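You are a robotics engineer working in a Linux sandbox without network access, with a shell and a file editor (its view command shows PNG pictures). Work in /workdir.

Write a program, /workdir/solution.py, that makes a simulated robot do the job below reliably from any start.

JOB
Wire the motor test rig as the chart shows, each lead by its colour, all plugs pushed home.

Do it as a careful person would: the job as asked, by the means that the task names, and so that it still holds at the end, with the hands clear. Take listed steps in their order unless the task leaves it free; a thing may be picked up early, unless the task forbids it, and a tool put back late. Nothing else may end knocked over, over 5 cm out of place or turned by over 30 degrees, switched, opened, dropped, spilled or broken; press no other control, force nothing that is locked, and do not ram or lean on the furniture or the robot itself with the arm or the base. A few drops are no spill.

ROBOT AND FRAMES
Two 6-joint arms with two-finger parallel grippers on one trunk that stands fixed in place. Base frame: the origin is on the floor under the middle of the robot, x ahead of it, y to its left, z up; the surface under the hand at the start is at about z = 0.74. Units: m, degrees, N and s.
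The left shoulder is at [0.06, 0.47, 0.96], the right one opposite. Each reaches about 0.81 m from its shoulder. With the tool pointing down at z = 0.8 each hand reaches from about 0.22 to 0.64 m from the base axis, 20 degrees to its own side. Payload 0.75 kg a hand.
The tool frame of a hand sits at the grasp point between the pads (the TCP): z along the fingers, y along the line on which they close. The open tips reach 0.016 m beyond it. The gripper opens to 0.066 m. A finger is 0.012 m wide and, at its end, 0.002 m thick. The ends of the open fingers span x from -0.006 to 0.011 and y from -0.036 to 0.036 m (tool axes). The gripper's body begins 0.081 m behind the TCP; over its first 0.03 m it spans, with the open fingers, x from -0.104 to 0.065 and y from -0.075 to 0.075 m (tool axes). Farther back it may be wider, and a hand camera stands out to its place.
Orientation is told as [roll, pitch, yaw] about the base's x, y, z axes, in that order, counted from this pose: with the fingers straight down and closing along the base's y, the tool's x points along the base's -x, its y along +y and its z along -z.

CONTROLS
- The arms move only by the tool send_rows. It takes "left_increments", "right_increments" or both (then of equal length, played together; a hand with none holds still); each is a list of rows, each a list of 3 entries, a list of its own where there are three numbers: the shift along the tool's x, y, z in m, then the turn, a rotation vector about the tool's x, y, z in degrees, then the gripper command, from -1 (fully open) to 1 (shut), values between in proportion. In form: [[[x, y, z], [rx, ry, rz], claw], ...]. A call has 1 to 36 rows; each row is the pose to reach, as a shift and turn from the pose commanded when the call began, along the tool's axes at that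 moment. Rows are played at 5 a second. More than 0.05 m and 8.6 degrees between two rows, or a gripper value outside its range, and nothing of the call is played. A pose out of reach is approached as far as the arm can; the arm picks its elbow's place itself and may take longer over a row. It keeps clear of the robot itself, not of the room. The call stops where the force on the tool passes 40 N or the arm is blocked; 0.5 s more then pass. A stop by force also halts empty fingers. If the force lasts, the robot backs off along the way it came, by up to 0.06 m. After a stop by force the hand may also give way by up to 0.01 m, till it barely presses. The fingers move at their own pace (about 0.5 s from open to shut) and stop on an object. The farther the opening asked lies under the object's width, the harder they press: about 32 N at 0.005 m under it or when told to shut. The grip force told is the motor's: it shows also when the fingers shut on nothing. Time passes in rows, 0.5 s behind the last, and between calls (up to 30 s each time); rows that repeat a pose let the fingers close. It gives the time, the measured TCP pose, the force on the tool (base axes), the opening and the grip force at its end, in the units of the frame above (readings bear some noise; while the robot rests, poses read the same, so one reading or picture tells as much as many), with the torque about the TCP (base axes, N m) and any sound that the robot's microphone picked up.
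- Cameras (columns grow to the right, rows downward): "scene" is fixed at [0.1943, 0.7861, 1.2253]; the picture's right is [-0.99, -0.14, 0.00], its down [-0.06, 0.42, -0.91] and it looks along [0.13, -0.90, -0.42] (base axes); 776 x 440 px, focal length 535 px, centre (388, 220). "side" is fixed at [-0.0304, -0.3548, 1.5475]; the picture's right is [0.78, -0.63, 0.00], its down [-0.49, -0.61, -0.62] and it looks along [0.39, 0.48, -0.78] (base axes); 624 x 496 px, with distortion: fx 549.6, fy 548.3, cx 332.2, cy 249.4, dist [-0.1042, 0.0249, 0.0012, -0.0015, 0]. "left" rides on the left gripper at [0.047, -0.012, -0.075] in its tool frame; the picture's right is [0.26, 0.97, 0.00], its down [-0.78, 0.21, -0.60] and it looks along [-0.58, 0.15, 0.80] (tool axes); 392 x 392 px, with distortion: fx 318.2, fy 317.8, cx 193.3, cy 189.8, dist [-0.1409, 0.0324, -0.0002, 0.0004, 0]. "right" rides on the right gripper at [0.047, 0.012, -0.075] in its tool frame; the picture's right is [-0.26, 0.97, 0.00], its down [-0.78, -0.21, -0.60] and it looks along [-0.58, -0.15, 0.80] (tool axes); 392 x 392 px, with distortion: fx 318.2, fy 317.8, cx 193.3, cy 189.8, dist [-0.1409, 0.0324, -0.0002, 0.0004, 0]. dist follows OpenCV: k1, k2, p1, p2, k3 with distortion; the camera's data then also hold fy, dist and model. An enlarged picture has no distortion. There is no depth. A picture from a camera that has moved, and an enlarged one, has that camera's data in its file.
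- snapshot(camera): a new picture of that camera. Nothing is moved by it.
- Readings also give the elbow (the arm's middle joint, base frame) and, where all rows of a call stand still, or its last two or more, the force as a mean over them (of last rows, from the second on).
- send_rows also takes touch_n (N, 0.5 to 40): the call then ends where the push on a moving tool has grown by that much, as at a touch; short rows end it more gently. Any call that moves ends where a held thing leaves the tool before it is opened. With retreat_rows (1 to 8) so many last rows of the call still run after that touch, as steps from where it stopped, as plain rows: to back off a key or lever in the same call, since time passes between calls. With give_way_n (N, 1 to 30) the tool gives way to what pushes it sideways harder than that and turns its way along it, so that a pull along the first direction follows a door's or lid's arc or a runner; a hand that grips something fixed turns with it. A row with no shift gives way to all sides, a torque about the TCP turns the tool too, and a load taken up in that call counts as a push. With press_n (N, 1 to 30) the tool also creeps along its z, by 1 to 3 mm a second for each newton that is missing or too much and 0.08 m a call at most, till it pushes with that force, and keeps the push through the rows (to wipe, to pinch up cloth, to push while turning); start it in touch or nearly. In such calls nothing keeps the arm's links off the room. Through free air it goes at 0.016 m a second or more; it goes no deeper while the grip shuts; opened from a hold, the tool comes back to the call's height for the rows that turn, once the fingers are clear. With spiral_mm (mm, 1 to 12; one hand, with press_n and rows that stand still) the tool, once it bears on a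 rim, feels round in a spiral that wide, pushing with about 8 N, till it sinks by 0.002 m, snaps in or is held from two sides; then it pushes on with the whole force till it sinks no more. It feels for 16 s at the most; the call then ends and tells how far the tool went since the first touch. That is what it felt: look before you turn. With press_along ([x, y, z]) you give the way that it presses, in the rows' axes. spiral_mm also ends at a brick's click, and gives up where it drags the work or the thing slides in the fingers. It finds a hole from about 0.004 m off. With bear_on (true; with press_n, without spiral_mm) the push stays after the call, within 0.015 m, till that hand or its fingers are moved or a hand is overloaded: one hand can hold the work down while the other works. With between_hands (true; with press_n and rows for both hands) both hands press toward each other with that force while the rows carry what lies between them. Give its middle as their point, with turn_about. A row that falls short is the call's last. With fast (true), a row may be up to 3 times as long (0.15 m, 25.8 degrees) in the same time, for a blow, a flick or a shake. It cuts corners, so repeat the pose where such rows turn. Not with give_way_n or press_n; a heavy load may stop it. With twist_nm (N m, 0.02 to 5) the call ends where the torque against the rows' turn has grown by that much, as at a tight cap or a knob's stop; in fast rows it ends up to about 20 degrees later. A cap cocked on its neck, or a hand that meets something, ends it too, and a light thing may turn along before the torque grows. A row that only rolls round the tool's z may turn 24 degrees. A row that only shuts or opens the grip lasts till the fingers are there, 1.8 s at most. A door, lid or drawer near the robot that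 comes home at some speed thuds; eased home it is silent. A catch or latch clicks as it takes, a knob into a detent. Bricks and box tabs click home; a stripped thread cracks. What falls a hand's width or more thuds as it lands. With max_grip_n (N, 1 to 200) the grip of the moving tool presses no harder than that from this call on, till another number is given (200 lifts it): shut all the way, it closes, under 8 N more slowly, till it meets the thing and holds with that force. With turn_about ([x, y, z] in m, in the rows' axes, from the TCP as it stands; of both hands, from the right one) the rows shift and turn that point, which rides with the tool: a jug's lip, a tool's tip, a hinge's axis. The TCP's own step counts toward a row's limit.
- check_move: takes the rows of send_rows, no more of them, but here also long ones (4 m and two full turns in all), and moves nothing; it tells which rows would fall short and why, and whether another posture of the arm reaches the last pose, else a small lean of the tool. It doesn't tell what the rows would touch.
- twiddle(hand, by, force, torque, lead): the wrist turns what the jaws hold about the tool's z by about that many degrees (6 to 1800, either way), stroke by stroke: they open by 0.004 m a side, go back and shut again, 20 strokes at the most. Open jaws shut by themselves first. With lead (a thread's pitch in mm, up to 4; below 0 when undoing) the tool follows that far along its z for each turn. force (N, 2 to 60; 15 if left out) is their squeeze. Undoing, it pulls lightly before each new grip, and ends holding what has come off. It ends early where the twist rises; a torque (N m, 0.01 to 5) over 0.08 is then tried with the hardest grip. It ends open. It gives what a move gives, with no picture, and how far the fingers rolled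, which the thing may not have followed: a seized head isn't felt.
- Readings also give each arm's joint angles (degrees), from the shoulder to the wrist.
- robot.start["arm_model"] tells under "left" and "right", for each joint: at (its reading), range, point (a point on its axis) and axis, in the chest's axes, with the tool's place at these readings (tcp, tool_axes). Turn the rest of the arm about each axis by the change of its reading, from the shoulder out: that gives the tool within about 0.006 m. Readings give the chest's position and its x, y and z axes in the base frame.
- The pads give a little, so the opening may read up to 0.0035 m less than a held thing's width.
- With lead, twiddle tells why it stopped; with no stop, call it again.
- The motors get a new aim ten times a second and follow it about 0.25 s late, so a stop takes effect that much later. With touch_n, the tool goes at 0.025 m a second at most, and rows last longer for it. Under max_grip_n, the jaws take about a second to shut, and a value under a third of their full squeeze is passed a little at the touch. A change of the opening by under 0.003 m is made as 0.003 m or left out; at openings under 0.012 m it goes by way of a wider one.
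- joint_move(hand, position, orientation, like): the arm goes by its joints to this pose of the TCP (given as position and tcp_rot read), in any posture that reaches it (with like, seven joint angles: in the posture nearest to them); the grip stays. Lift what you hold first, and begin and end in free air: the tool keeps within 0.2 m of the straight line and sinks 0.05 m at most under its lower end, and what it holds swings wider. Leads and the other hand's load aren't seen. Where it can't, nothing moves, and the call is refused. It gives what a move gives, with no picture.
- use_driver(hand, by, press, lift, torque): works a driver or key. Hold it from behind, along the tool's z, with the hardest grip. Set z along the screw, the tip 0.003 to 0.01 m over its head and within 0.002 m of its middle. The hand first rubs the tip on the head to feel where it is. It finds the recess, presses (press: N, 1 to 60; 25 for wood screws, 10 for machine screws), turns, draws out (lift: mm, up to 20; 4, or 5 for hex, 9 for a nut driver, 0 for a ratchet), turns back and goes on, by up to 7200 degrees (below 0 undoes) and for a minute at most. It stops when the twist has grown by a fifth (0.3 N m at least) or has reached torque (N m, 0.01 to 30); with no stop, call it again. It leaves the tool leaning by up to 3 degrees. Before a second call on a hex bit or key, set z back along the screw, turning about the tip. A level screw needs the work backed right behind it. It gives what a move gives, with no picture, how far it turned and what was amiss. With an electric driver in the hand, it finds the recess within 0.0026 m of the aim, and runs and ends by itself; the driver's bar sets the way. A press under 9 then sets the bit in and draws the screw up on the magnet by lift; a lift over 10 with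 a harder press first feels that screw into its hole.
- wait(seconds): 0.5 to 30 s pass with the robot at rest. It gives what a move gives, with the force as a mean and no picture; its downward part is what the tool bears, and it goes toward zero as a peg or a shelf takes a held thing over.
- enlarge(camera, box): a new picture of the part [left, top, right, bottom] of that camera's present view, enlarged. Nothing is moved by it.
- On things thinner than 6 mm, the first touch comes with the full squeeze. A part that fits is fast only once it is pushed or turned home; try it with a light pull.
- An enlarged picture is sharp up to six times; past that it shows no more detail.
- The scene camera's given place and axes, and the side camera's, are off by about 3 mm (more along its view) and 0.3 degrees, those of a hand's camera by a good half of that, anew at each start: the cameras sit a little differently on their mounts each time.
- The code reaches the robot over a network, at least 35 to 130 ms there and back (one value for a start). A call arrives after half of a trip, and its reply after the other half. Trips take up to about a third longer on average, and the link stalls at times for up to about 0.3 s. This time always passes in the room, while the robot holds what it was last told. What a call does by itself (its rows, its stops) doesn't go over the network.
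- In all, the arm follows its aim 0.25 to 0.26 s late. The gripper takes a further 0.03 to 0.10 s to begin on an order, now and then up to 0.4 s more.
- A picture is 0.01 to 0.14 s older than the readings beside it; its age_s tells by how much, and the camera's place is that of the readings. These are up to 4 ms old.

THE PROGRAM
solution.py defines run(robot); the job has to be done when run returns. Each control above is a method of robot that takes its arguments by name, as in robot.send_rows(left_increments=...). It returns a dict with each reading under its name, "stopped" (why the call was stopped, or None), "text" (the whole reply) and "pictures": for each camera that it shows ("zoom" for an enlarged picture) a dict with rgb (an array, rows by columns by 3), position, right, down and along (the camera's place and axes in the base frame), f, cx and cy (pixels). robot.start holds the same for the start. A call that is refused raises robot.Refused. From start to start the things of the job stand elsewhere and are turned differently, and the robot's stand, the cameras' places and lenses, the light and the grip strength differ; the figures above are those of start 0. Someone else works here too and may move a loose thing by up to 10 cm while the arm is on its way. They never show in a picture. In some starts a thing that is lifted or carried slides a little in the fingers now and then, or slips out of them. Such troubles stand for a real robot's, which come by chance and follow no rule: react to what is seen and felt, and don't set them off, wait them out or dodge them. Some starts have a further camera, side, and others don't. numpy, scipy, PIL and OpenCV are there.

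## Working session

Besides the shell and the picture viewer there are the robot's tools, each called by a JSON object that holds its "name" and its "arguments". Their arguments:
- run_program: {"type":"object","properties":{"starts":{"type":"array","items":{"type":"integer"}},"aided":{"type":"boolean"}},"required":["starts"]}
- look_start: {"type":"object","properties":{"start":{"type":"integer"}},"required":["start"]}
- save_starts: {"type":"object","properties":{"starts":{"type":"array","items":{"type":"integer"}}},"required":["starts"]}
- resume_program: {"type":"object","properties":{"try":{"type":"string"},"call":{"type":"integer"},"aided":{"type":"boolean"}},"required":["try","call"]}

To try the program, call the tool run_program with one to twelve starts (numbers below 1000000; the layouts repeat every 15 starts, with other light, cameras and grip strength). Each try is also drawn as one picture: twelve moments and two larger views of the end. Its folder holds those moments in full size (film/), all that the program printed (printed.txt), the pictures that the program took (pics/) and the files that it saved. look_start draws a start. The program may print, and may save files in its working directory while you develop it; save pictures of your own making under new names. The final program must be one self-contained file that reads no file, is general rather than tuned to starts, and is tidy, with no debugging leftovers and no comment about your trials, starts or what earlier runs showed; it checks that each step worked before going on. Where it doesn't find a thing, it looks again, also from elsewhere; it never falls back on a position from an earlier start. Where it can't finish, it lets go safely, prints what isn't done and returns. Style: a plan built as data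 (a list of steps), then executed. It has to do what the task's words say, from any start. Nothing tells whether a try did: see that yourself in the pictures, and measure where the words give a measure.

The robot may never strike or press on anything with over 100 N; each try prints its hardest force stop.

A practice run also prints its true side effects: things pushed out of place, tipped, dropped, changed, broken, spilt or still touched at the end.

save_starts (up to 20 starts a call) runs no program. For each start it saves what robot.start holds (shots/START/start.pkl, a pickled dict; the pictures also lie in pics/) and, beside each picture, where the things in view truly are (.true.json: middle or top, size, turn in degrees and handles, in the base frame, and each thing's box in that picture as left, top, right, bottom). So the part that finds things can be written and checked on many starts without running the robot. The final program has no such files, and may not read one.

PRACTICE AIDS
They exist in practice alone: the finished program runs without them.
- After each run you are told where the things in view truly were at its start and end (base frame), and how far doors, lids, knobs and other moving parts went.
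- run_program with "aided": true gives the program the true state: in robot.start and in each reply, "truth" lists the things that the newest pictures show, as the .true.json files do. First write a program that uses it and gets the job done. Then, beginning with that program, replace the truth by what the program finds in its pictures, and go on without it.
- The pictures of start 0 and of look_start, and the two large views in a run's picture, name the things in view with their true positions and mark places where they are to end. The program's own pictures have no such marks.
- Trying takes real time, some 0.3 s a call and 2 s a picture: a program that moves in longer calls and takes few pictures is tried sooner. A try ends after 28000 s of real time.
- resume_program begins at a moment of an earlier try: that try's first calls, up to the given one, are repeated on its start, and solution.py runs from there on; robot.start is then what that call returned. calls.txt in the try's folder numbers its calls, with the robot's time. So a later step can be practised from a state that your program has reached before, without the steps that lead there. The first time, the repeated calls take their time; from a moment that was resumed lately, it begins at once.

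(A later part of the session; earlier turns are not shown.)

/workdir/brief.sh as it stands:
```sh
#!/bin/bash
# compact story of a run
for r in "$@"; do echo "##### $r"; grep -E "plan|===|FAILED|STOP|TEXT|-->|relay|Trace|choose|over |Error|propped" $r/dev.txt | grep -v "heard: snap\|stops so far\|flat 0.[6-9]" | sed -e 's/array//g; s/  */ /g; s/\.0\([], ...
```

```bash
cd /workdir && cat src/f_hand.py
```

```text
# ---------------------------------------------------------------- handling plugs

OPENING, HOVER, CARRY_HEIGHT = 0.024, 0.06, 0.06
SKIM = 0.004        # how much higher than for a grip the fingers slide along, to pass over cords on the table
BEHIND = -0.07      # the foremost x at which a lifted plug clears those in the sockets

# How to take a plug, all in its frame: the tool's pose, where the fingers come down astride
# its cord if other cords hang over it, and where it is drawn to along the table.
Way = namedtuple("Way", "grip landing leaving")


def grip_pose(tilt, along=-0.003):
    """The tool's pose in the frame of a plug that it holds, with the fingertips just clear of the table."""
    return level(along, 0, 0.002 - PLUG_HALF + 0.005 * abs(np.sin(tilt))) @ leaning(tilt) @ frame(-FINGER_TIP)


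def gripped_at(grip):
    """How far along the plug the fingertips are."""
    return carried(grip, FINGER_TIP)[0]


def drawn_back(tool, distance):
    return tool @ level(0, 0, -distance)


def raised(pose, height):
    """The pose, lifted to this height if it is lower."""
    return level(0, 0, max(0, height - pose[2, 3])) @ pose


def levelled(pose):
    return level(*pose[:3, 3], yaw_of(pose))


def unrolled(pose):
    return levelled(pose) @ twist(0, 0, 0, 0, -np.arcsin(pose[2, 0]), 0)


class Hand:
    """An arm that moves in the rig's frame. While it holds a plug, held is that plug's pose in the tool's frame."""

    def __init__(self, arm, bench):
        self.arm, self.bench = arm, bench
        self.held, self.held_width, self.lifted_from, self.sighted = None, 0.0, None, False
        # The camera judges distance poorly, which errs the pin's height: the aims to try, against the hole as seen.
        self.aims = deque([-0.001, -0.0021, 0.0001, -0.0032])

    @property
    def pose(self):
        return self.bench.tool(self.arm)

    def ease(self, *goals):
        return min(self.arm.ease(self.bench.rig @ goal) for goal in goals)

    def go(self, *goals, stride=0.025, within=0.008):
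        """Move the tool through the poses, and on to the last until it is there."""
        for _ in range(3):
            ran = self.arm.follow([self.bench.reading_for(self.arm, goal) for goal in goals], stride)
            if self.held is not None and self.arm.width < 0.55 * self.held_width:
                self.held = None
                raise Failed("the plug slipped out of the fingers")
            if not ran:
                raise Failed("the %s arm was stopped" % self.arm.name)
            miss, goals = gap(self.pose, goals[-1]), goals[-1:]
            log("   go", self.arm.name, mm(goals[-1][:3, 3]), "miss", six(miss), np.round(self.arm.angles / DEG), self.arm.force)  # dev
            if norm(miss[:3]) < within and norm(miss[3:]) < 2 * DEG:
                return
            if norm(miss[:3]) > 0.012 and norm(self.arm.force) > 7:
                raise Failed("the %s hand is held up" % self.arm.name)
        if norm(miss[:3]) > 0.01 or norm(miss[3:]) > 5 * DEG:
            raise Failed("the %s arm does not get there" % self.arm.name)

    def fly(self, *goals, stride=0.035):
        """Move the tool through free air."""
        rig = self.bench.rig
        self.go(*[inv(rig) @ pose for pose in self.arm.route(*[rig @ goal for goal in (self.pose, *goals)])], stride=stride)

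    def travel(self, goal, opening):
        """Move the empty hand over the leads to a pose, and open it so far on the way."""
        self.arm.set_opening(opening, at_once=False)
        self.fly(raised(self.pose, 0.09), raised(goal, 0.09), goal)

    def move_plug(self, *poses, **options):
        self.go(*[pose @ inv(self.held) for pose in poses], **options)

    def look(self, around=None, size=200, but=None, **options):
        """Take a picture, enlarged about a point if one is given, and learn from the boxes in it."""
        arm, bench = self.arm, self.bench
        view = arm.look(None if around is None else carried(inv(self.pose @ arm.mount), around), size)
        screens = bench.seated_solids(bench.tool(arm, view) @ arm.mount)
        if self.held is not None:
            screens += [(shape, inv(arm.mount) @ self.held) for shape in (*PLUG_SHAPES, PLUG_CORD)]
        self.sighted = bench.sight(arm, view, screens, **options) is not None
        camera = bench.tool(arm, view) @ arm.mount
        boxes = [(shape, inv(camera) @ bench.box(index)) for index, shape in enumerate(BOX_SHAPES)]
        return Sighting(view, camera, arm.fingers() + bench.seated_solids(camera, but) + boxes)

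    def locate(self, plug, colour):
        """Look closely at a plug that lies flat on the table or else propped on a cord; returns its pose."""
        top = TopView()
        top.add(self.look())
        view, camera, solids = self.look(plug[:3, 3])
        pose, share = fit_plug(view, inv(camera) @ plug, LYING, solids, tries=4)
        found = levelled(camera @ pose)
        if share < 0.8:
            if fit_plug(view, inv(camera) @ found @ level(0, 0, 0, np.pi), LYING, solids, tries=3)[1] > max(share + 0.1, 0.7):
                raise Failed("the %s plug lies the other way round" % colour)
            pose, other = fit_plug(view, inv(camera) @ plug, PROPPED, solids, tries=10)
            log("  flat %.2f propped %.2f" % (share, other), six(gap(np.eye(4), inv(plug) @ camera @ pose)))  # dev
            if other > share + 0.12:
                found, share = raised(unrolled(camera @ pose), PLUG_HALF), other
        tint = top.share([colour], found, -0.024, 0.012, -0.004, 0.004)
        log("  lying %.2f tint %.2f" % (share, tint), six(gap(plug, found)), "z", mm(found[2, 3]), truth_gap(found, colour))  # dev
        if share < 0.55 or tint < 0.2:
            raise Failed("the %s plug is not where it was seen" % colour)
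        return found

    def close_on(self, grip):
        self.arm.set_opening(0)
        log("  width", self.arm.width)  # dev
        if not (0.009 if gripped_at(grip) > -PLUG_NOSE else 0.002) < self.arm.width < 0.0128:
            raise Failed("the fingers closed on %s" % ("nothing" if self.arm.width < 0.01 else "more than the plug"))
        self.held, self.held_width, self.lifted_from = inv(grip), self.arm.width, None

    def grasp(self, plug, way, colour):
        """Close the fingers on a plug that lies on the table."""
        x, y = way.landing
        landing = level(x, y, SKIM if x or y else 0) @ way.grip
        self.travel(drawn_back(plug @ landing, HOVER), OPENING)
        if not y:
            plug = self.locate(plug, colour)
        if x or y:
            flat = levelled(plug)
            self.go(drawn_back(flat @ landing, 0.022), stride=0.008, within=0.003)
            self.go(flat @ landing, flat @ level(max(x, -0.03), 0, SKIM) @ way.grip, stride=0.008)
            plug = self.locate(plug, colour)
            self.go(levelled(plug) @ level(-0.012, 0, SKIM) @ way.grip, stride=0.008, within=0.003)
        else:
            self.go(drawn_back(plug @ way.grip, 0.022), stride=0.008, within=0.003)
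        plug = self.locate(plug, colour)
        self.go(plug @ way.grip, stride=0.008, within=0.003)
        self.close_on(way.grip)

    def drag(self, shift):
        """Draw the grasped plug along the table by (x, y) in its own frame, and leave it there."""
        plug = levelled(self.pose @ self.held)
        self.move_plug(plug @ level(0, 0, SKIM), plug @ level(*shift, SKIM), plug @ level(*shift, 0.001), stride=0.008)
        self.let_go()

    def lift(self, way):
        """Draw the grasped plug out from under any cords, and lift it."""
        plug = levelled(self.pose @ self.held)
        self.lifted_from = plug @ level(*way.leaving, 0)
        slide = plug, plug @ level(max(way.leaving[0], way.landing[0], -0.03), 0, 0), self.lifted_from
        self.move_plug(*[level(0, 0, SKIM) @ pose for pose in slide], raised(self.lifted_from, 0.035), stride=0.012)
        self.check_hold(self.look((self.pose @ self.held)[:3, 3]).view)

    def check_hold(self, view):
        """Measure how the plug sits in the fingers; tells whether that worked."""
        for scale, tries in ((0.5, 1), (1.5, 8)):
            pose, share = fit_plug(view, inv(self.arm.mount) @ self.held, HELD * scale, self.arm.fingers(), tries)
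            if share > 0.8:
                break
        log("  held %.2f" % share, six(gap(np.eye(4), inv(self.held) @ self.arm.mount @ pose)), truth_gap(self.pose @ self.arm.mount @ pose))  # dev
        if share > 0.55:
            self.held = self.arm.mount @ pose
        return share > 0.55

    def carry(self, goal, via_y=None):
        """Bring the plug to a pose, first to the side and then ahead, so that its twin stays behind."""
        start, yaw = levelled(self.pose @ self.held), yaw_of(goal)
        x, y = min(goal[0, 3], BEHIND), goal[1, 3] if via_y is None else via_y
        poses = (raised(start, CARRY_HEIGHT), level(min(start[0, 3], x), y, CARRY_HEIGHT, yaw),
                 level(x, y, CARRY_HEIGHT, yaw), level(x, goal[1, 3], CARRY_HEIGHT, yaw), goal)
        self.fly(*[pose @ inv(self.held) for pose in poses], stride=0.02)

    def before(self, name, distance):
        """The pose of a plug whose pin ends so far before a socket."""
        return self.bench.socket(name) @ level(-PLUG_TIP - distance, 0, self.aims[0])

    def tip_error(self, name):
        """Where the pin's tip is and how it is turned, against the mouth of a socket."""
        mouth, tip = (pose @ level(PLUG_TIP, 0, 0) for pose in (self.before(name, 0), self.pose @ self.held))
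        return gap(np.eye(4), inv(mouth) @ tip)

    def line_up(self, name):
        """Bring the pin's tip just before the socket's hole, always from behind; tells whether it is in line."""
        for distance in (0.013, 0.004, None):
            self.look()
            sure = self.check_hold(self.look(carried(self.pose @ self.held, np.array([PLUG_NOSE, 0, 0]))).view)
            log("  tip", six(self.tip_error(name)), sure, self.sighted)  # dev
            tool = self.bench.seat(name) @ inv(self.held)
            if (gripped_at(inv(self.held)) < -0.014 or self.ease(tool) < -5 * DEG
                    or self.bench.room(tool, self.arm.width) < 0.002):
                raise Failed("the plug sits badly in the fingers")
            if distance:
                self.move_plug(self.before(name, distance), stride=0.008)
        return norm(self.tip_error(name)[1:3]) < 0.0025

    def press(self, name, force):
        """Push the held plug straight along the socket's axis."""
        arm, bench = self.arm, self.bench
        goal = bench.reading_for(arm, self.before(name, -self.tip_error(name)[0] - 0.001 * (force > 1)) @ inv(self.held))
        push = (bench.rig @ bench.socket(name))[:3, 0] * force
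        lever = goal[:3, :3] @ carried(self.held, np.array([PLUG_TIP, 0, 0]))
        ran = arm.follow([goal], 0.003, np.r_[push, np.cross(lever, push)])
        log("  press", force, six(self.tip_error(name)), arm.force, arm.width, arm.snapped)  # dev
        return ran

    def push_home(self, name):
        """Push ever harder till the plug snaps in or it is plain that it has missed the hole; tells if it snapped."""
        self.arm.snapped = False
        for force in (3, 6, 10, 14, 18, 22, 25, 28, 31):
            if not self.press(name, force) or self.arm.snapped or (force >= 10 and self.tip_error(name)[0] < 0.004):
                break
        self.press(name, force / 2)
        self.press(name, 0.5)
        return self.arm.snapped

    def insert(self, name):
        """Put the held plug home; the hand starts a little way before the socket."""
        for _ in range(4):
            if self.line_up(name):
                self.move_plug(self.before(name, -0.002), stride=0.004)
                if self.push_home(name):
                    return
                self.aims.rotate(-1)
            self.move_plug(self.before(name, 0.026), stride=0.006)
        raise Failed("the plug does not go into %s" % name)

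    def let_go(self):
        self.held = None
        self.arm.set_opening(OPENING)
        self.go(drawn_back(self.pose, HOVER), stride=0.015)

    def lay_down(self, spot):
        self.move_plug(raised(spot, 0.025), raised(spot, PLUG_HALF + 0.001), stride=0.01)
        self.let_go()

    def seated(self, name):
        """The pose in which a plug is seen in a socket, or None."""
        self.look()
        seat = self.bench.seat(name)
        view, camera, solids = self.look(seat[:3, 3], 160, but=name)
        pose, share = fit_plug(view, inv(camera) @ seat, SEATED, solids, 5, [PLUG_BODY, PLUG_SLEEVE])
        log("  seated %s %.2f" % (name, share), six(gap(np.eye(4), inv(seat) @ camera @ pose)), self.sighted, truth_gap(seat))  # dev
        return camera @ pose if share > 0.5 else None

    def push_again(self, name, plug):
        """Take hold of a plug that sticks out of a socket below the hand, and push it home."""
        grip = grip_pose(30 * DEG)
        for distance in (0.02, 0.0):
            self.go(drawn_back(levelled(plug) @ grip, distance), stride=0.008, within=0.003)
        self.close_on(grip)
        self.push_home(name)
        self.let_go()
```

```bash
cd /workdir && cat src/c_arm.py src/e_topview.py
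```

```text
# ---------------------------------------------------------------- the arms

JOINTS = [0, 1, 3, 4, 5, 6]                                   # the third listed joint is rigid
PLAY = np.array([0.28, 0.58, 0.38, 0.2, 0.1, 0.25]) * DEG     # how far friction holds each joint behind its aim
STIFFNESS = np.array([83, 290, 228, 55, 105, 21])             # N m per radian that a joint is held off its aim
WIDEST = 0.066
BASE_FRONT, BASE_TOP = 0.185, 0.875                           # what the hand keeps clear of
HAND_REAR = np.array([(x, side * y, z) for x, y, z in ((0.065, 0.03, -0.085), (0.03, 0.075, -0.06)) for side in (-1, 1)])


class Arm:
    """One arm, in terms of its own readings."""

    def __init__(self, robot, name):
        self.robot, self.name = robot, name
        self.side = 1 if name == "left" else -1
        model = robot.start["arm_model"][name]
        self.chest = frame(robot.start["chest position"], np.array(robot.start["chest axes"]).T)
        self.zero, self.limits = (np.radians([model[key][j] for j in JOINTS]) for key in ("at", "range"))
        self.pivots, self.axes = (np.array([model[key][j] for j in JOINTS]) for key in ("point", "axis"))
        self.axes /= norm(self.axes, axis=1, keepdims=True)
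        self.flange = frame(model["tcp"], Rotation.from_matrix(np.array(model["tool_axes"]).T).as_matrix())
        self.lag, self.claw, self.snapped = np.zeros(6), -1.0, False
        self.note(robot.start)
        self.told_mount = inv(self.pose) @ View(robot.start["pictures"][name]).told
        self.mount, self.mount_found = self.told_mount, False

    def note(self, reply):
        turn = Rotation.from_euler("xyz", reply[self.name + "_tcp_rot"], degrees=True).as_matrix()
        self.pose = frame(reply[self.name + "_position"], turn @ leaning(0)[:3, :3])
        self.angles = self.solve(self.pose, np.radians(reply[self.name + "_joint angles"])[JOINTS])
        self.width = reply[self.name + "_width"]
        self.force = np.array(reply[self.name + "_contact_force"])

    def chain(self, angles):
        """The tool's pose and the Jacobian at these joint angles."""
        pose, pivots, axes = self.chest, [], []
        for pivot, axis, turn in zip(self.pivots, self.axes, Rotation.from_rotvec(
                self.axes * (angles - self.zero)[:, None]).as_matrix()):
            pivots.append(carried(pose, pivot))
            axes.append(pose[:3, :3] @ axis)
            pose = pose @ frame(pivot - turn @ pivot, turn)
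        pose = pose @ self.flange
        return pose, np.hstack([np.cross(axes, pose[:3, 3] - pivots), axes]).T

    def solve(self, goal, angles=None):
        """Joint angles for a pose, sought from the given ones or else from the usual posture."""
        if angles is None:
            bearing = np.arctan2(self.side * (self.pivots[0, 1] - goal[1, 3]), goal[0, 3] - self.pivots[0, 0])
            roll = bearing + self.side * yaw_of(goal @ inv(leaning(0)))
            angles = self.solve(goal, np.array([bearing, 0.4, 1.8, -0.4, 0.9, roll]))
            if angles[4] < 0:
                angles[3:] = angles[3] + np.pi, -angles[4], angles[5] + np.pi
            angles = (angles + np.pi) % (2 * np.pi) - np.pi
        for _ in range(30):
            pose, jacobian = self.chain(angles)
            step = np.linalg.solve(jacobian.T @ jacobian + 1e-6 * np.eye(6), jacobian.T @ gap(pose, goal))
            angles = angles + step * min(1, 0.4 / (np.abs(step).max() + 1e-9))
            if np.abs(step).max() < 1e-4:
                break
        return angles

    def ease(self, goal):
        """How far a pose is from the joints' limits, a straight elbow or wrist and the robot's base; below 0: too near."""
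        angles = self.solve(goal)
        if norm(gap(self.chain(angles)[0], goal)) > 1e-3:
            return -1.0
        room = np.minimum(angles - self.limits[:, 0], self.limits[:, 1] - angles).min()
        x, _, z = carried(goal, HAND_REAR).T
        return min(room - 8 * DEG, angles[2] - 35 * DEG, angles[4] - 8 * DEG, angles[4] * np.cos(angles[3]),
                   10 * np.maximum(x - BASE_FRONT, z - BASE_TOP).min())

    def route(self, *poses):
        """A way through free air by these poses, with the tool stood up where the wrist would come straight."""
        way = steps_through(poses, 0.034, 14 * DEG)
        for k in range(len(way) - 1):
            angles = self.solve(way[k])
            pitch_axis = self.chain(angles * (1, 1, 1, 0, 1, 1))[1][3:, 4]
            way[k] = nudged(way[k], np.r_[0, 0, 0, pitch_axis * max(0, 12 * DEG - angles[4] * np.cos(angles[3]))])
        return way

    def unwind(self):
        """Bring the wrist back to its usual posture if it has flipped over."""
        if self.angles[4] < 0 or abs(self.angles[3]) > 120 * DEG:
            turn = Rotation.from_matrix((self.pose @ inv(leaning(0)))[:3, :3]).as_euler("xyz", degrees=True)
            self.note(self.robot.joint_move(hand=self.name, position=self.pose[:3, 3].tolist(), orientation=turn.tolist(),
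                                            like=np.insert(np.degrees(self.solve(self.pose)), 2, 0).tolist()))
            self.lag = np.zeros(6)

    def send(self, rows):
        reply = self.robot.send_rows(**{self.name + "_increments": rows})
        self.note(reply)
        self.snapped |= "snap" in str(reply.get("heard"))
        return reply

    def follow(self, goals, stride=0.025, push=None):
        """Pass through the poses along straight lines, aiming past the last by what friction holds back.

        With push, a force and a torque at the tool, the aim is such that the arm exerts it at the last pose.
        Tells whether the move ran to its end.
        """
        end = self.solve(goals[-1], self.angles if norm(gap(self.pose, goals[-1])) < 0.3 else None)
        jacobian = self.chain(end)[1]
        heading = np.linalg.lstsq(jacobian, gap(goals[-2] if len(goals) > 1 else self.pose, goals[-1]), rcond=1e-3)[0]
        firmness = np.clip(np.abs(heading) / (0.12 * DEG) - 0.4, 0, 1)
        lag = (1 - firmness) * np.clip(self.lag, -PLAY, PLAY) + firmness * np.sign(heading) * PLAY
        if push is not None:
            lag = 0.8 * PLAY * np.tanh(np.linalg.lstsq(jacobian, np.r_[push[:3], 0, 0, 0], rcond=1e-3)[0]
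                                       / (0.4 * norm(push[:3]))) + jacobian.T @ push / STIFFNESS
        aims = [self.chain(self.angles + self.lag)[0], *goals[:-1], self.chain(end + lag)[0]]
        path = steps_through(aims, stride, 5 * DEG)
        path += path[-1:] * int(np.clip(1 + abs(heading[3]) / (3 * DEG), 1, 5))      # the wrist is slow to settle
        origin, before = aims[0], self.angles
        while path:
            part, path = path[:36], path[36:]
            steps = [gap(np.eye(4), inv(origin) @ pose) for pose in part]
            if self.send([[s[:3].tolist(), np.degrees(s[3:]).tolist(), self.claw] for s in steps])["stopped"]:
                self.lag = np.zeros(6)
                return False
            origin = part[-1]
        self.lag = lag + end - self.angles
        if push is None:
            slid = 0.7 * firmness * (np.abs(self.angles - before) > 0.3 * DEG)
            self.lag = slid * lag + (1 - slid) * np.clip(self.lag, -PLAY, PLAY)
        return True

    def set_opening(self, width, at_once=True):
        self.claw = float(np.clip(1 - 2 * width / WIDEST, -1, 1))
        if at_once:
            self.send([[[0, 0, 0], [0, 0, 0], self.claw]] * 3)

    def fingers(self, mount=None):
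        """The fingers, then their slides, as (shape, pose) in the camera's frame."""
        eye = inv(self.mount if mount is None else mount)
        return [(FINGERS[side][part], eye @ level(0, side * self.width / 2, 0)) for part in (0, 1) for side in (-1, 1)]

    def look(self, around=None, size=0):
        """A picture by the hand's camera: whole, or enlarged about a point in the camera's frame."""
        if around is None:
            return View(self.robot.snapshot(camera=self.name)["pictures"][self.name])
        whole = View(self.robot.start["pictures"][self.name])
        corner = np.clip(whole.project(around) - size / 2, 0, np.array(whole.rgb.shape[1::-1]) - size)
        box = [int(v) for v in (*corner, *(corner + size))]
        return View(self.robot.enlarge(camera=self.name, box=box)["pictures"]["zoom"])

    def find_mount(self):
        """Measure where the camera sits on the hand by how it sees the fingers."""
        view, best = self.look(), None
        for start in np.array([(0, 0, 0), (0.002, 0, 0.002), (-0.002, 0, -0.002)]):
            result = fit(view, [shape for shape, _ in self.fingers()[:2]],
                         lambda shift: [pose for _, pose in self.fingers(frame(shift) @ self.told_mount)[:2]],
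                         np.zeros(3), np.eye(3) * 0.003 ** 2, self.fingers()[2:], guess=start)
            if best is None or share_found(result) > share_found(best):
                best = result
        if share_found(best) > 0.6:
            self.mount, self.mount_found = frame(best.state) @ self.told_mount, True


# ---------------------------------------------------------------- the leads on the table

Sighting = namedtuple("Sighting", "view camera solids")
Layer = namedtuple("Layer", "sighting seen cores wide")


def ramp(value, low, high):
    return np.clip((value - low) / (high - low), 0, 1)


def patch(x0, x1, y0, y1):
    return lattice((x0, y0, 0), (x1, y1, 0), 0.002)


def disc(size):
    return cv2.getStructuringElement(cv2.MORPH_ELLIPSE, (size, size))


def likeness(rgb, ground):
    """How much each pixel looks like each lead, from 0 to 1, where the bare mat would have the ground's colour."""
    red, blue = np.moveaxis(tints(rgb) - tints(ground), -1, 0)
    chroma, hue = np.hypot(red, blue), np.degrees(np.arctan2(blue, red))
    darker = np.log((ground[..., 1] + 10.0) / (rgb[..., 1] + 10.0))
    glaring = ramp(chroma, 0.1, 0.16) * ramp(np.abs(hue + 45), 45, 35) * ramp(darker, 0.06, 0)
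    like = {"red": ramp(chroma, 0.3, 0.5) * ramp(np.abs(hue - 3), 30, 20),
            "yellow": np.maximum(ramp(chroma, 0.18, 0.32) * ramp(np.abs(hue + 70), 40, 30), glaring),
            "blue": ramp(chroma, 0.15, 0.3) * ramp(np.abs(hue - 105), 35, 22)}
    grey = ramp(chroma, 0.07, 0.13) * ramp(np.abs(hue - 32), 35, 25) * ramp(darker, 0.02, 0.12)
    like["black"] = np.maximum(ramp(darker + np.minimum(red, darker), 0.27, 0.47), grey) * ramp(sum(like.values()), 0.7, 0.3)
    return {colour: values.astype(np.float32) for colour, values in like.items()}


def find_mat(rgb, seen, xs):
    """Which cells of a picture from above lie on the mat, and the colour that the bare mat has in each."""
    usual = np.median(rgb[seen], 0)
    stain = norm(tints(rgb) - tints(usual), axis=-1)
    bare = (stain < 0.14) & (rgb[..., 1] > 0.4 * usual[1]) | ~seen
    edge = xs[(xs < -0.2) & ((~bare).sum(0) > 0.7 * seen.sum(0) + 3)].max(initial=-1)
    bare = cv2.morphologyEx(bare.astype(np.uint8), cv2.MORPH_OPEN, disc(7))
    mat = seen & (xs > edge + 0.004) & (cv2.morphologyEx(bare, cv2.MORPH_CLOSE, disc(33)) > 0)
    plain = (mat & (cv2.dilate(stain, disc(3)) < 0.25))[..., None]
    around = cv2.GaussianBlur((np.dstack([rgb, mat]) * plain).astype(np.float32), (0, 0), 8)
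    return mat, cv2.medianBlur(np.where(plain, rgb, around[..., :3] / (around[..., 3:] + 1e-6)).astype(np.uint8), 33)


def breaks(mask):
    """The cells that lie between two pieces of a mask."""
    count, labels, stats, _ = cv2.connectedComponentsWithStats(mask.astype(np.uint8), connectivity=4)
    return sum(cv2.dilate((labels == k).astype(np.uint8), disc(13)) for k in range(1, count) if stats[k, -1] > 20) > 1


class TopView:
    """The table before the boxes as seen from above, pieced together from the hand cameras' pictures."""

    CELL, CORNER = 0.0015, np.array([-0.35, -0.45])

    def __init__(self):
        xs, ys = np.meshgrid(np.arange(self.CORNER[0], 0.04, self.CELL), np.arange(self.CORNER[1], 0.45, self.CELL))
        self.points = np.stack([xs, ys, np.full(xs.shape, PLUG_HALF)], -1)
        self.layers, self.maps = [], dict.fromkeys(CHART, np.zeros(xs.shape, np.float32))
        self.sums = {colour: np.zeros((2, *xs.shape), np.float32) for colour in CHART}

    def add(self, sighting):
        """Take in a picture, less what the solids in it hide."""
        view, camera, solids = sighting
        free = np.full(view.rgb.shape[:2], 255, np.uint8)
        for shape, pose in solids:
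            outline = view.project(carried(pose, view.outline(shape, pose)[0]))
            if len(outline):
                cv2.fillPoly(free, [np.round(outline).astype(np.int32)], 0)
        points = carried(inv(camera), self.points)
        pixels = view.project(points)
        seen = view.shows(pixels) & (points[..., 2] > 0.01) & (view.sample(pixels, cv2.erode(free, disc(9))) == 255)
        if not seen.any():
            return
        rgb = view.sample(pixels, cv2.GaussianBlur(view.rgb, (0, 0), 0.7))
        mat, ground = find_mat(rgb, seen, self.points[0, :, 0])
        rgb = np.where(mat[..., None], rgb, ground)
        likes, vivid, cores, wide = likeness(rgb, ground), np.ptp(rgb / (ground + 1.0), axis=-1), {}, {}
        for colour, like in likes.items():
            others = sum(values for other, values in likes.items() if other not in (colour, "black"))
            weight = seen * ramp(cv2.dilate(others, np.ones((5, 5))), 0.7, 0.3)
            cores[colour] = like * weight * mat > 0.5
            if colour != "black" and cores[colour].any():
                cores[colour] &= vivid > 0.6 * np.median(vivid[cores[colour]])
            # Closing fills in the tops of plugs where glare has washed their colour out.
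            filled = cv2.morphologyEx(like * weight * mat, cv2.MORPH_CLOSE, disc(7))
            self.sums[colour] += filled, np.maximum(weight, filled)
            self.maps[colour] = self.sums[colour][0] / np.maximum(self.sums[colour][1], 1)
            wide[colour] = cv2.dilate(filled, disc(5))
        self.layers.append(Layer(sighting, seen.astype(np.float32), cores, wide))

    def read(self, image, points):
        """A map's values at rows of points."""
        return cv2.remap(image, ((points[..., :2] - self.CORNER) / self.CELL).astype(np.float32), None, cv2.INTER_LINEAR)

    def share(self, colours, pose, *rectangle):
        """How much of a rectangle in the frame of a pose is taken up by leads of these colours."""
        return sum(self.read(self.maps[colour], carried(pose, patch(*rectangle))[None]).mean() for colour in colours)

    def risk(self, but, points):
        """For each row of points in space, how likely a lead other than the given one runs through any of them.

        A lead can only be where every picture that shows the place has its colour.
        """
        least = {colour: np.full(points.shape[:2], 2.0) for colour in CHART if colour != but}
        for layer in self.layers:
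            eye = layer.sighting.camera[:3, 3]
            below = eye + (points - eye) * (eye[2] - PLUG_HALF) / (eye[2] - points[..., 2:])
            seen = self.read(layer.seen, below) > 0.9
            for colour, values in least.items():
                values[seen] = np.minimum(values, self.read(layer.wide[colour], below))[seen]
        worst = np.max(list(least.values()), 0)
        return np.sort(np.where(worst > 1, 0.3, worst), 1)[:, -4:].mean(1)

    def crossings(self):
        """The pairs of leads of which the first runs over the second.

        The lower lead is seen broken there. So is the black one beside any colour, so its breaks count for less.
        """
        votes = {(upper, lower): (1 if lower == "black" else 2) * sum(
            (breaks(layer.cores[lower]) & layer.cores[upper]).any() for layer in self.layers)
            for upper, lower in permutations(CHART, 2)}
        log("over", {k: int(v) for k, v in votes.items() if v})  # dev
        return {pair for pair in votes if votes[pair] > votes[pair[::-1]]}

    def blobs(self, colour, count, doubted=()):
        """Poses and scores of the patches of a colour that are most like a lying plug, at most so many.

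        Patches score less where they agree with doubted poses.
        """
        image = self.maps[colour]
        thick = cv2.GaussianBlur(image, (0, 0), 0.003 / self.CELL)
        spots = self.points[thick > max(0.35, np.sort(thick, None)[-2000])]
        if not len(spots):
            return []
        headings, scores = np.arange(-180, 180, 4) * DEG, []
        for heading in headings:
            def cover(*rectangle):
                return self.read(image, spots[:, None] + carried(level(0, 0, 0, heading), patch(*rectangle))).mean(1)

            corners = [cover(0, end * 0.015, side * 0.003, side * 0.005) for end in (-1, 1) for side in (-1, 1)]
            bare = (cover(-0.014, 0.014, 0.011, 0.013) + cover(-0.014, 0.014, -0.013, -0.011)
                    + cover(-0.03, -0.018, 0.006, 0.008) + cover(-0.03, -0.018, -0.008, -0.006)
                    + 2 * cover(0.018, 0.026, -0.005, 0.005))
            doubt = sum((norm(spots - pose[:3, 3], axis=1) < 0.02) * (np.cos(heading - yaw_of(pose)) > 0) for pose in doubted)
            scores.append((0.6 * np.mean(corners, 0) + 0.4 * np.min(corners, 0) + 0.3 * cover(-0.036, -0.016, -0.001, 0.001)
                           - 0.2 * bare) * (0.6 + 0.4 * 0.6 ** doubt))
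        scores, found = np.array(scores), []
        while len(found) < count and scores.max() > 0.35:
            turn, spot = np.unravel_index(scores.argmax(), scores.shape)
            found.append((level(*spots[spot], headings[turn]), scores.max()))
            x, y, _ = carried(inv(found[-1][0]), spots).T
            scores[:, (np.abs(x + 0.005) < 0.03) & (np.abs(y) < 0.009)] = 0
        return found

    def plugs(self, colour, count, doubted=()):
        """Poses and scores of the likeliest lying plugs of a colour, judged by both their patch and their outline."""
        found = []
        for blob, score in self.blobs(colour, count + 2, doubted):
            fits = [(0.3, blob)]
            for (view, camera, solids), seen, _, _ in self.layers:
                if self.read(seen, carried(blob, PLUG_SKIN)[None]).mean() > 0.7 and max(share for share, _ in fits) < 0.8:
                    pose, share = fit_plug(view, inv(camera) @ blob, SCANNED, solids, tries=6 if score > 0.55 else 1)
                    fits.append((share, camera @ pose))
            share, pose = max(fits, key=lambda pair: pair[0])
            log("   cand", colour, mm(blob[:2, 3]), "%.0f blob %.2f" % (yaw_of(blob) / DEG, score), np.round([f[0] for f in fits[1:]], 2), truth_gap(pose, colour))  # dev
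            found.append((level(*pose[:2, 3], PLUG_HALF, yaw_of(pose)), 0.6 * score + 0.4 * share))
        return sorted(found, key=lambda pair: -pair[1])[:count]
```

```bash
cd /workdir && cat src/a_models.py src/d_bench.py src/z_dev.py
```

```text
"""Wire the motor test rig: four leads, eight banana plugs, each pushed home in its socket.

The arms' readings are some millimetres and degrees off, so all is measured by fitting the
outlines of boxes, sockets, plugs and fingers to the hand cameras' pictures.
Units are metres and radians unless a name or comment says otherwise; poses are 4 x 4 matrices.
"""
from collections import deque, namedtuple
from contextlib import suppress
from itertools import combinations, permutations, product

import cv2
import numpy as np
from numpy.linalg import inv, norm
from scipy.spatial import ConvexHull
from scipy.spatial.transform import Rotation

DEG = np.pi / 180

# The rig, left to right. A box's frame lies at the foot of its front, x pointing into the box.
Box = namedtuple("Box", "along_row width rgb")
BOXES = [Box(0.205, 0.11, (150, 152, 145)), Box(0.0, 0.18, (45, 78, 108)), Box(-0.205, 0.11, (45, 110, 68))]
BOX_DEPTH, BOX_HEIGHT, SOCKET_HEIGHT = 0.075, 0.075, 0.034
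SOCKETS = {"0 V": (0, 0.022), "+12 V": (0, -0.022),
           "IN +": (1, 0.066), "IN -": (1, 0.024), "OUT A": (1, -0.024), "OUT B": (1, -0.066),
           "M 1": (2, 0.022), "M 2": (2, -0.022)}
CHART = {"black": ("0 V", "IN -"), "red": ("+12 V", "IN +"),
         "yellow": ("OUT A", "M 1"), "blue": ("OUT B", "M 2")}
TABLE_Z, TABLE_RGB = 0.74, (125, 160, 148)

# A plug's frame lies in the middle of its body, x pointing along the pin.
PLUG_HALF, PLUG_NOSE, PLUG_TIP, PLUG_TAIL = 0.006, 0.015, 0.031, -0.025


class Failed(Exception):
    """A step did not work."""


# ---------------------------------------------------------------- poses and shapes

def frame(position=(0, 0, 0), rotation=np.eye(3)):
    pose = np.eye(4)
    pose[:3, :3], pose[:3, 3] = rotation, position
    return pose


def twist(*six):
    """The pose of a shift and a rotation vector."""
    return frame(six[:3], Rotation.from_rotvec(six[3:]).as_matrix())


def gap(start, end):
    """Shift and rotation vector from one pose to another, in the axes that both are given in."""
    return np.r_[end[:3, 3] - start[:3, 3], Rotation.from_matrix(end[:3, :3] @ start[:3, :3].T).as_rotvec()]


def nudged(pose, step):
    """The pose that lies at this gap from the given one."""
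    return frame(pose[:3, 3] + step[:3], Rotation.from_rotvec(step[3:]).as_matrix() @ pose[:3, :3])


def steps_through(poses, shift, turn):
    """Poses along straight lines from the first through the others, at most so far apart."""
    steps = []
    for start, goal in zip(poses, poses[1:]):
        leg = gap(start, goal)
        count = int(np.ceil(max(norm(leg[:3]) / shift, norm(leg[3:]) / turn, 1)))
        steps += [nudged(start, leg * k / count) for k in range(1, count + 1)]
    return steps


def carried(pose, points):
    return points @ pose[:3, :3].T + pose[:3, 3]


def level(x, y, z, yaw=0.0):
    return twist(x, y, z, 0, 0, yaw)


def yaw_of(pose):
    return np.arctan2(pose[1, 0], pose[0, 0])


def leaning(tilt):
    """The tool's pose in a level frame, its fingers tilted from straight down towards that frame's x."""
    return twist(0, 0, 0, 0, np.pi - tilt, 0)


class Shape:
    """A convex solid or flat figure, given by points on it."""

    def __init__(self, points):
        self.points = np.array(points, float)
        self.planes = None
        if np.ptp(self.points, axis=0).min() > 0:
            self.planes = np.unique(ConvexHull(self.points).equations.round(6), axis=0)

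    def distance(self, points):
        """About how far outside this solid the nearest of the points lies."""
        return (points @ self.planes[:, :3].T + self.planes[:, 3]).max(1).min()

    def blocks(self, eye, points, margin):
        """Which of the points this solid, grown by the margin, hides from the eye."""
        height = self.planes[:, :3] @ eye + self.planes[:, 3] - margin
        rate = (points - eye) @ self.planes[:, :3].T
        reach = -height / np.where(np.abs(rate) < 1e-12, 1e-12, rate)
        return np.where(rate < 0, reach, 0).max(1) < np.minimum(np.where(rate >= 0, reach, 1).min(1), 1)


def lattice(low, high, step):
    """Points that fill a block, or a rectangle or line where it has no thickness."""
    sides = [np.linspace(a, b, int(np.ceil(abs(b - a) / step)) + 1) for a, b in zip(low, high)]
    return np.stack(np.meshgrid(*sides), -1).reshape(-1, 3)


def rounded_block(low, high, radius):
    round_, up = np.meshgrid(*[np.linspace(0, np.pi / 2, 5)] * 2)
    octant = np.stack([np.cos(round_) * np.cos(up), np.sin(round_) * np.cos(up), np.sin(up)], -1).reshape(-1, 3)
    middle, half = np.add(high, low) / 2, np.subtract(high, low) / 2
    return Shape(np.vstack([middle + np.array([i, j, k]) * (half - radius + radius * octant[:21])
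                            for i in (-1, 1) for j in (-1, 1) for k in (-1, 1)]))


def turned(profile, sides=16):
    """The figure of revolution about x through these (x, radius) pairs."""
    angles = np.linspace(0, 2 * np.pi, sides, endpoint=False)
    return Shape([(x, r * np.cos(a), r * np.sin(a)) for x, r in profile for a in angles])


BOX_SHAPES = [rounded_block((0, -b.width / 2, 0), (BOX_DEPTH, b.width / 2, BOX_HEIGHT), 0.003) for b in BOXES]
SOCKET_SHAPES = [turned([(0, 0.009)], 48), turned([(0, 0.0023)], 24)]
PLUG_BODY = rounded_block((-PLUG_NOSE, -PLUG_HALF, -PLUG_HALF), (PLUG_NOSE, PLUG_HALF, PLUG_HALF), 0.002)
PLUG_PIN = turned([(PLUG_NOSE, 0.002)] + [(PLUG_TIP - 0.002 + 0.002 * np.sin(a), 0.002 * np.cos(a))
                                          for a in np.linspace(0, 1.5, 5)])
PLUG_SLEEVE = turned([(-PLUG_NOSE, 0.0041), (PLUG_TAIL, 0.0026)])
PLUG_CORD = turned([(PLUG_TAIL, 0.003), (PLUG_TAIL - 0.02, 0.004)], 8)
PLUG_SHAPES = [PLUG_BODY, PLUG_PIN, PLUG_SLEEVE]

# What a hand must not touch: a box's front, the fittings on its top, a plug.
BOX_SKINS = [np.vstack([lattice((0, -b.width / 2, 0), (0, b.width / 2, BOX_HEIGHT), 0.006),
                        lattice((0.015, -b.width / 2, 0.075), (BOX_DEPTH, b.width / 2, 0.105), 0.02)]) for b in BOXES]
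PLUG_SKIN = np.vstack([lattice((-PLUG_NOSE, -PLUG_HALF, -PLUG_HALF), (PLUG_NOSE, PLUG_HALF, PLUG_HALF), 0.006),
                       PLUG_SLEEVE.points[::4]])

# The finger on the tool's +y side and the slide that carries it, measured from its pad.
FINGER = np.array([(0.0081, 0, 0.017), (-0.0018, 0, 0.017), (0.0081, 0.002, 0.017), (-0.0018, 0.002, 0.017),
                   (0.0209, 0.0066, -0.05), (-0.0259, 0.0066, -0.05), (0.0209, 0.033, -0.05), (-0.0259, 0.033, -0.05)])
SLIDE = np.array([(x, y, z) for x, z in ((0.0305, -0.047), (0.0265, -0.037), (0.0, -0.04), (0.0, -0.062), (0.029, -0.062))
                  for y in (0.0095, 0.04)])
FINGERS = {side: (Shape(FINGER * (1, side, 1)), Shape(SLIDE * (1, side, 1))) for side in (-1, 1)}
FINGER_TIP = np.array([0.003, 0.0, 0.017])
PALM = Shape(np.vstack([lattice((-0.104, -0.075, -0.2), (0.065, 0.075, -0.081), 1),
                        lattice((0.03, -0.03, -0.068), (0.065, 0.03, -0.068), 1)]))


# ---------------------------------------------------------------- where things truly are

class Bench:
    """A joint belief about the boxes' places, the table's height and the errors of both arms' readings.

    The state holds (x, y, yaw) for each box, the table's height, and for each arm six joint offsets
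    and six numbers for the error that these leave, which fades as the arm moves on.
    Poses are given out in the rig's frame, which is that of the middle box.
    """

    DRIFT = np.array([0.0012] * 3 + [0.35 * DEG] * 3)

    def __init__(self, arms, row):
        x, y, yaw = row
        self.state, self.covariance = np.zeros(34), np.zeros((34, 34))
        self.state[:10] = [v for b in BOXES
                           for v in (x - b.along_row * np.sin(yaw), y + b.along_row * np.cos(yaw), yaw)] + [TABLE_Z]
        shared = np.vstack([[[1, 0, -b.along_row], [0, 1, 0], [0, 0, 1]] for b in BOXES]) * (0.015, 0.02, 3 * DEG)
        own = [0.002, 0.002, 0.7 * DEG] * 3 + [0.003] + [*np.array([1, 1, 1, 2.5, 2.5, 2.5]) * DEG, *self.DRIFT] * 2
        self.covariance[:9, :9] = shared @ shared.T
        self.covariance += np.diag(np.square(own))
        self.slots = {arm.name: 10 + 12 * k for k, arm in enumerate(arms)}
        self.last_seen_at = {arm.name: arm.pose for arm in arms}
        self.filled = set()

    @staticmethod
    def placed(index, state):
        """A box's pose in the base frame."""
        return level(*state[3 * index:3 * index + 2], state[9], state[3 * index + 2])

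    @property
    def rig(self):
        return self.placed(1, self.state)

    def box(self, index):
        return inv(self.rig) @ self.placed(index, self.state)

    def socket(self, name):
        index, offset = SOCKETS[name]
        return self.box(index) @ level(0, offset, SOCKET_HEIGHT)

    def seat(self, name):
        """The pose of a plug that is home in a socket."""
        return self.socket(name) @ level(-PLUG_NOSE, 0, 0)

    def seated_solids(self, camera, but=None):
        """The plugs in the sockets, as (shape, pose) in the camera's frame."""
        return [(shape, inv(camera) @ self.seat(name)) for name in self.filled - {but}
                for shape in (PLUG_BODY, PLUG_SLEEVE, PLUG_CORD)]

    def room(self, tool, opening, but=None):
        """How far a hand at this pose stays from the boxes and the plugs in them."""
        points = np.vstack([carried(self.box(index), skin) for index, skin in enumerate(BOX_SKINS)]
                           + [carried(self.seat(name), PLUG_SKIN) for name in self.filled - {but}])
        parts = [(PALM, tool)] + [(shape, tool @ level(0, side * opening / 2, 0))
                                  for side in (-1, 1) for shape in FINGERS[side]]
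        return min(shape.distance(carried(inv(pose), points)) for shape, pose in parts)

    def kept_share(self, arm, pose):
        way = gap(self.last_seen_at[arm.name], pose)
        return 0.98 * np.exp(-norm(way[:3]) / 0.25 - norm(way[3:]) / 1.0)

    def error(self, arm, pose, angles):
        slot = self.slots[arm.name]
        return (arm.chain(angles)[1] @ self.state[slot:slot + 6]
                + self.kept_share(arm, pose) * self.state[slot + 6:slot + 12])

    def tool(self, arm, view=None):
        """Where the arm's tool truly is, or was for a picture just taken."""
        pose = arm.pose if view is None else view.told @ inv(arm.told_mount)
        return inv(self.rig) @ nudged(pose, self.error(arm, pose, arm.angles))

    def reading_for(self, arm, goal):
        """What the arm will read when its tool truly is at the goal."""
        reading = goal = self.rig @ goal
        angles = arm.angles if norm(gap(arm.pose, goal)) < 0.3 else None
        for _ in range(2):
            angles = arm.solve(reading, angles)
            reading = nudged(goal, -self.error(arm, reading, angles))
        return reading

    def sight(self, arm, view, screens=(), tries=1, needed=0.62):
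        """Learn from the boxes and sockets in a hand camera's picture; returns the fit if it was good."""
        slot, pose = self.slots[arm.name], view.told @ inv(arm.told_mount)
        drift, kept = slice(slot + 6, slot + 12), self.kept_share(arm, pose)
        self.state[drift] *= kept
        self.covariance[drift] *= kept
        self.covariance[:, drift] *= kept
        self.covariance[drift, drift] += np.diag(self.DRIFT ** 2 * (1 - kept ** 2))
        self.last_seen_at[arm.name] = pose
        jacobian = arm.chain(arm.angles)[1]
        marks = [(index, level(-0.0002, offset, SOCKET_HEIGHT)) for index, offset in SOCKETS.values()]

        def poses_of(state):
            eye = inv(nudged(pose, jacobian @ state[slot:slot + 6] + state[drift]) @ arm.mount)
            boxes = [eye @ self.placed(index, state) for index in range(len(BOXES))]
            return boxes + [boxes[index] @ mark for index, mark in marks for _ in SOCKET_SHAPES]

        result = best_fit(view, BOX_SHAPES + SOCKET_SHAPES * len(SOCKETS), poses_of, self.state, self.covariance,
                          arm.fingers() + list(screens), tries)
        if share_found(result) < needed or result.support.sum() < 15:
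            return None
        self.state, self.covariance = result.state, result.covariance
        return result


# ======== development hooks (not part of the final program)
import os, pickle, sys, time, traceback
np.set_printoptions(precision=4, suppress=True, linewidth=170)
_LOG = []
_T = {"t": 0.0, "calls": 0}
def log(*a):
    with open("dev.txt", "a") as f:
        print("[%3d %5.0fs]" % (_T["calls"], _T["t"]), *a, file=f)
def mm(v): return np.round(np.asarray(v) * 1e3, 1)
def six(v): return "%s mm %s deg" % (mm(v[:3]), np.round(np.degrees(v[3:]), 1))
class _Spy:
    def __init__(self, robot): self._r = robot; self.start = robot.start; self.truth = robot.start.get("truth"); self.Refused = robot.Refused
    def __getattr__(self, name):
        def call(**k):
            o = getattr(self._r, name)(**k)
            _T["calls"] += 1; _T["t"] = o.get("time") or _T["t"]
            if o.get("truth"): self.truth = _T["truth"] = o["truth"]
            _LOG.append((name, k, {a: b for a, b in o.items() if a not in ("pictures", "text")}))
            if o.get("stopped"): log("STOP", o["stopped"])
            extra = [l for l in o["text"].split("\n") if not l.startswith(("time", "left_", "right_", "chest", "taken", "left joints", "right joints", "stops so far")) and "f, cx and cy" not in l and l != o.get("stopped")]
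            if extra: log("TEXT", extra)
            return o
        return call
def truth_plugs(colour=None):
    t = _T.get("truth") or []
    t = t["things"] if isinstance(t, dict) else t
    return [inv(_T["bench"].rig) @ level(*a["centre"], (a["yaw"] + 90) * DEG) @ level(-0.003, 0, 0) for a in t
            if "banana" in a["name"] and (colour is None or a["name"].startswith(colour))]
def truth_gap(pose, colour=None):
    T = truth_plugs(colour)
    if not T: return ""
    g = min((gap(t, pose) for t in T), key=lambda g: norm(g[:3]))
    return "TRUE%s %.0f" % (np.round(g[:3] * 1e3).astype(int), g[5] / DEG)
def save_top(top):
    os.makedirs("tops", exist_ok=True)
    cls = sum(top.maps[c][..., None] * np.array(k) for c, k in dict(red=(0, 0, 255), yellow=(0, 255, 255), blue=(255, 80, 0), black=(255, 255, 255)).items()).clip(0, 255).astype(np.uint8)
    cls[sum(l.seen for l in top.layers) == 0] = 60
    cv2.imwrite("tops/%03d.png" % _T["calls"], np.ascontiguousarray(cls.transpose(1, 0, 2)[::-1, ::-1]))
    v, cam, solids = top.layers[-1].sighting
    pickle.dump(dict(view={k: x for k, x in vars(v).items() if k != "tones"}, camera=cam, solids=[(s.points, p) for s, p in solids], n=len(top.layers),
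                     truth={c: truth_plugs(c) for c in CHART}, filled=set(_T["bench"].filled), rig=_T["bench"].rig), open("tops/%03d.pkl" % _T["calls"], "wb"))
_fit = fit
_N = [0]
def overlay(view, shapes, poses, screens=(), margin=0.001):
    im = cv2.resize(view.rgb[..., ::-1], None, fx=2, fy=2, interpolation=cv2.INTER_CUBIC)
    for shape, pose in zip(shapes, poses):
        p, _ = view.outline(shape, pose, 5)
        if len(p):
            p = carried(pose, p); uv = view.project(p); h = hidden(p, screens, margin)
            for u, hh in zip(uv[view.shows(uv)], h[view.shows(uv)]):
                cv2.circle(im, tuple(np.round(u * 2 + .5).astype(int)), 1, (0, 255, 0) if hh else (255, 0, 255), -1)
    return im
_best_fit = best_fit
def best_fit(view, shapes, poses_of, mean, covariance, screens, tries):
    r = _best_fit(view, shapes, poses_of, mean, covariance, screens, tries)
    if sys._getframe(2).f_code.co_name == "plugs": return r
    _N[0] += 1
    kind = "box" if len(shapes) > 5 else "plug"
    os.makedirs("fits", exist_ok=True)
    name = "fits/%03d_%03d_%s" % (_T["calls"], _N[0], kind)
    cv2.imwrite(name + ".jpg", overlay(view, shapes, poses_of(r.state), screens, 0.0008), [cv2.IMWRITE_JPEG_QUALITY, 70])
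    log("   fit", name[5:], "%.2f of %d" % (share_found(r), r.counts.sum()), ("%s/%s" % (r.support.astype(int), r.counts.astype(int))) if kind == "plug" else "")
    return r
_run = run
def run(robot):
    try:
        _run(_Spy(robot))
    except Exception:
        log(traceback.format_exc()); print(traceback.format_exc()[-600:])
    finally:
        pickle.dump(dict(start={a: b for a, b in robot.start.items()}, log=_LOG), open("log.pkl", "wb"))
```

```bash
cd /workdir && ls runs | tail -20; ./brief.sh runs/019_start11 | head -60
```

```text
012_start8
013_start0
014_start0
014_start12
014_start13
015_start0
016_start0
016_start12
016_start13
017_start1
017_start10
017_start11
017_start6
017_start7
017_start9
018_start11
019_start1
019_start10
019_start11
019_start13
##### runs/019_start11
[ 36 50s] over {('black', 'blue'): 4}
[ 36 50s] plan ('red', 'black', 'yellow', 'blue')
[ 36 50s] === connect red ['+12 V', 'IN +']
[ 42 64s] [-62.9 278.1] -4 ('8.4 r0.0 left 25 -3', [0, 0], [-7.1, -0.5])
[ 42 64s] [-66.3 226.3] -2 ('9.3 r0.0 left 30 -3', [0, 0], [-3.7, -0.1])
[ 42 64s] --> IN +
[ 80 111s] === connect red ['+12 V']
[ 86 121s] [-80.2 236.6] 56 ('9.8 r0.0 left 30 -3', [0, 0], [-0, 0])
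[ 86 121s] --> +12 V
[117 162s] === connect black ['0 V', 'IN -']
[124 175s] [-92.6 121. ] -3 ('9.8 r0.0 left 30 -3', [0, 0], [0, 0])
[124 175s] [-110.9 65.2] -7 ('-31.7 r40.0 right 30 -3', [0, 0], [-0, 0])
[124 175s] --> 0 V
[156 218s] === connect black ['IN -']
[163 232s] [-80.7 50.2] -49 ('-3.6 r0.3 left 30 -3', [-45, -8], [-45, -8])
[163 232s] --> IN -
[197 285s] === connect yellow ['OUT A', 'M 1']
[204 297s] [ -45.3 -171.6] 7 ('7.5 r0.0 right 25 -3', [0, 0], [-24.5, 3.1])
[204 297s] [ -39.7 -223.5] 6 ('4.8 r0.0 right 15 -3', [0, 0], [-30.1, 3.2])
[204 297s] --> OUT A
[233 337s] === connect yellow ['M 1']
[235 340s] [ -62.2 -189.7] -49 ('8.8 r0.0 right 30 -3', [0, 0], [-5.1, -5.8])
[235 340s] --> M 1
[266 381s] === connect blue ['OUT B', 'M 2']
[272 392s] [-68.5 22.9] -28 ('1.1 r0.0 right 30 -3', [-45, 0], [-69, 0])
[272 392s] [-88. -25.1] -30 ('4.9 r0.0 right 25 -3', [0, 0], [-36, 0])
[272 392s] --> M 2
[304 434s] === connect blue ['OUT B']
[310 442s] [-121.3 -46.6] 60 ('-3.1 r2.6 right 20 -3', [-80, 0], [-104, 0])
[310 442s] --> OUT B
[323 468s] STOP stopped in row 12 (right hand): the force on the tool passed its limit at 46 N (the readings are from af
[323 468s] FAILED connect ['blue'] the right arm was stopped
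[327 477s] === connect blue ['OUT B']
[333 486s] [-129.9 -72.9] 69 ('-6.1 r0.0 right 20 -3', [-80, 0], [-104, 0])
[333 486s] --> OUT B
[346 508s] TEXT ['heard: pop']
[400 571s] === connect yellow ['OUT A']
[407 584s] [ 27.2 -111.3] -31 None
[407 584s] drag [ 27.2 -111.3] -31 None
[407 584s] FAILED connect ['yellow'] the yellow plug lies where no hand can take it
[408 587s] === connect yellow ['OUT A']
[414 596s] [ 26.4 -111.2] -31 None
[414 596s] drag [ 26.4 -111.2] -31 None
[414 596s] FAILED connect ['yellow'] the yellow plug lies where no hand can take it
[415 600s] === connect yellow ['OUT A']
[421 609s] [ 27.5 -111.3] -31 None
[421 609s] drag [ 27.5 -111.3] -31 None
[421 609s] FAILED connect ['yellow'] the yellow plug lies where no hand can take it
[422 613s] === connect yellow ['OUT A']
[428 622s] [ 24. -111.] 145 None
[428 622s] drag [ 24. -111.] 145 None
[428 622s] FAILED connect ['yellow'] the yellow plug lies where no hand can take it
[429 626s] === connect yellow ['OUT A']
[439 644s] [ 26.1 -110.7] -32 None
[439 644s] drag [ 26.1 -110.7] -32 None
[439 644s] FAILED connect ['yellow'] the yellow plug lies where no hand can take it
[440 647s] === connect yellow ['OUT A']
[452 672s] [ 26.3 -110.8] -32 None
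[452 672s] drag [ 26.3 -110.8] -32 None
```

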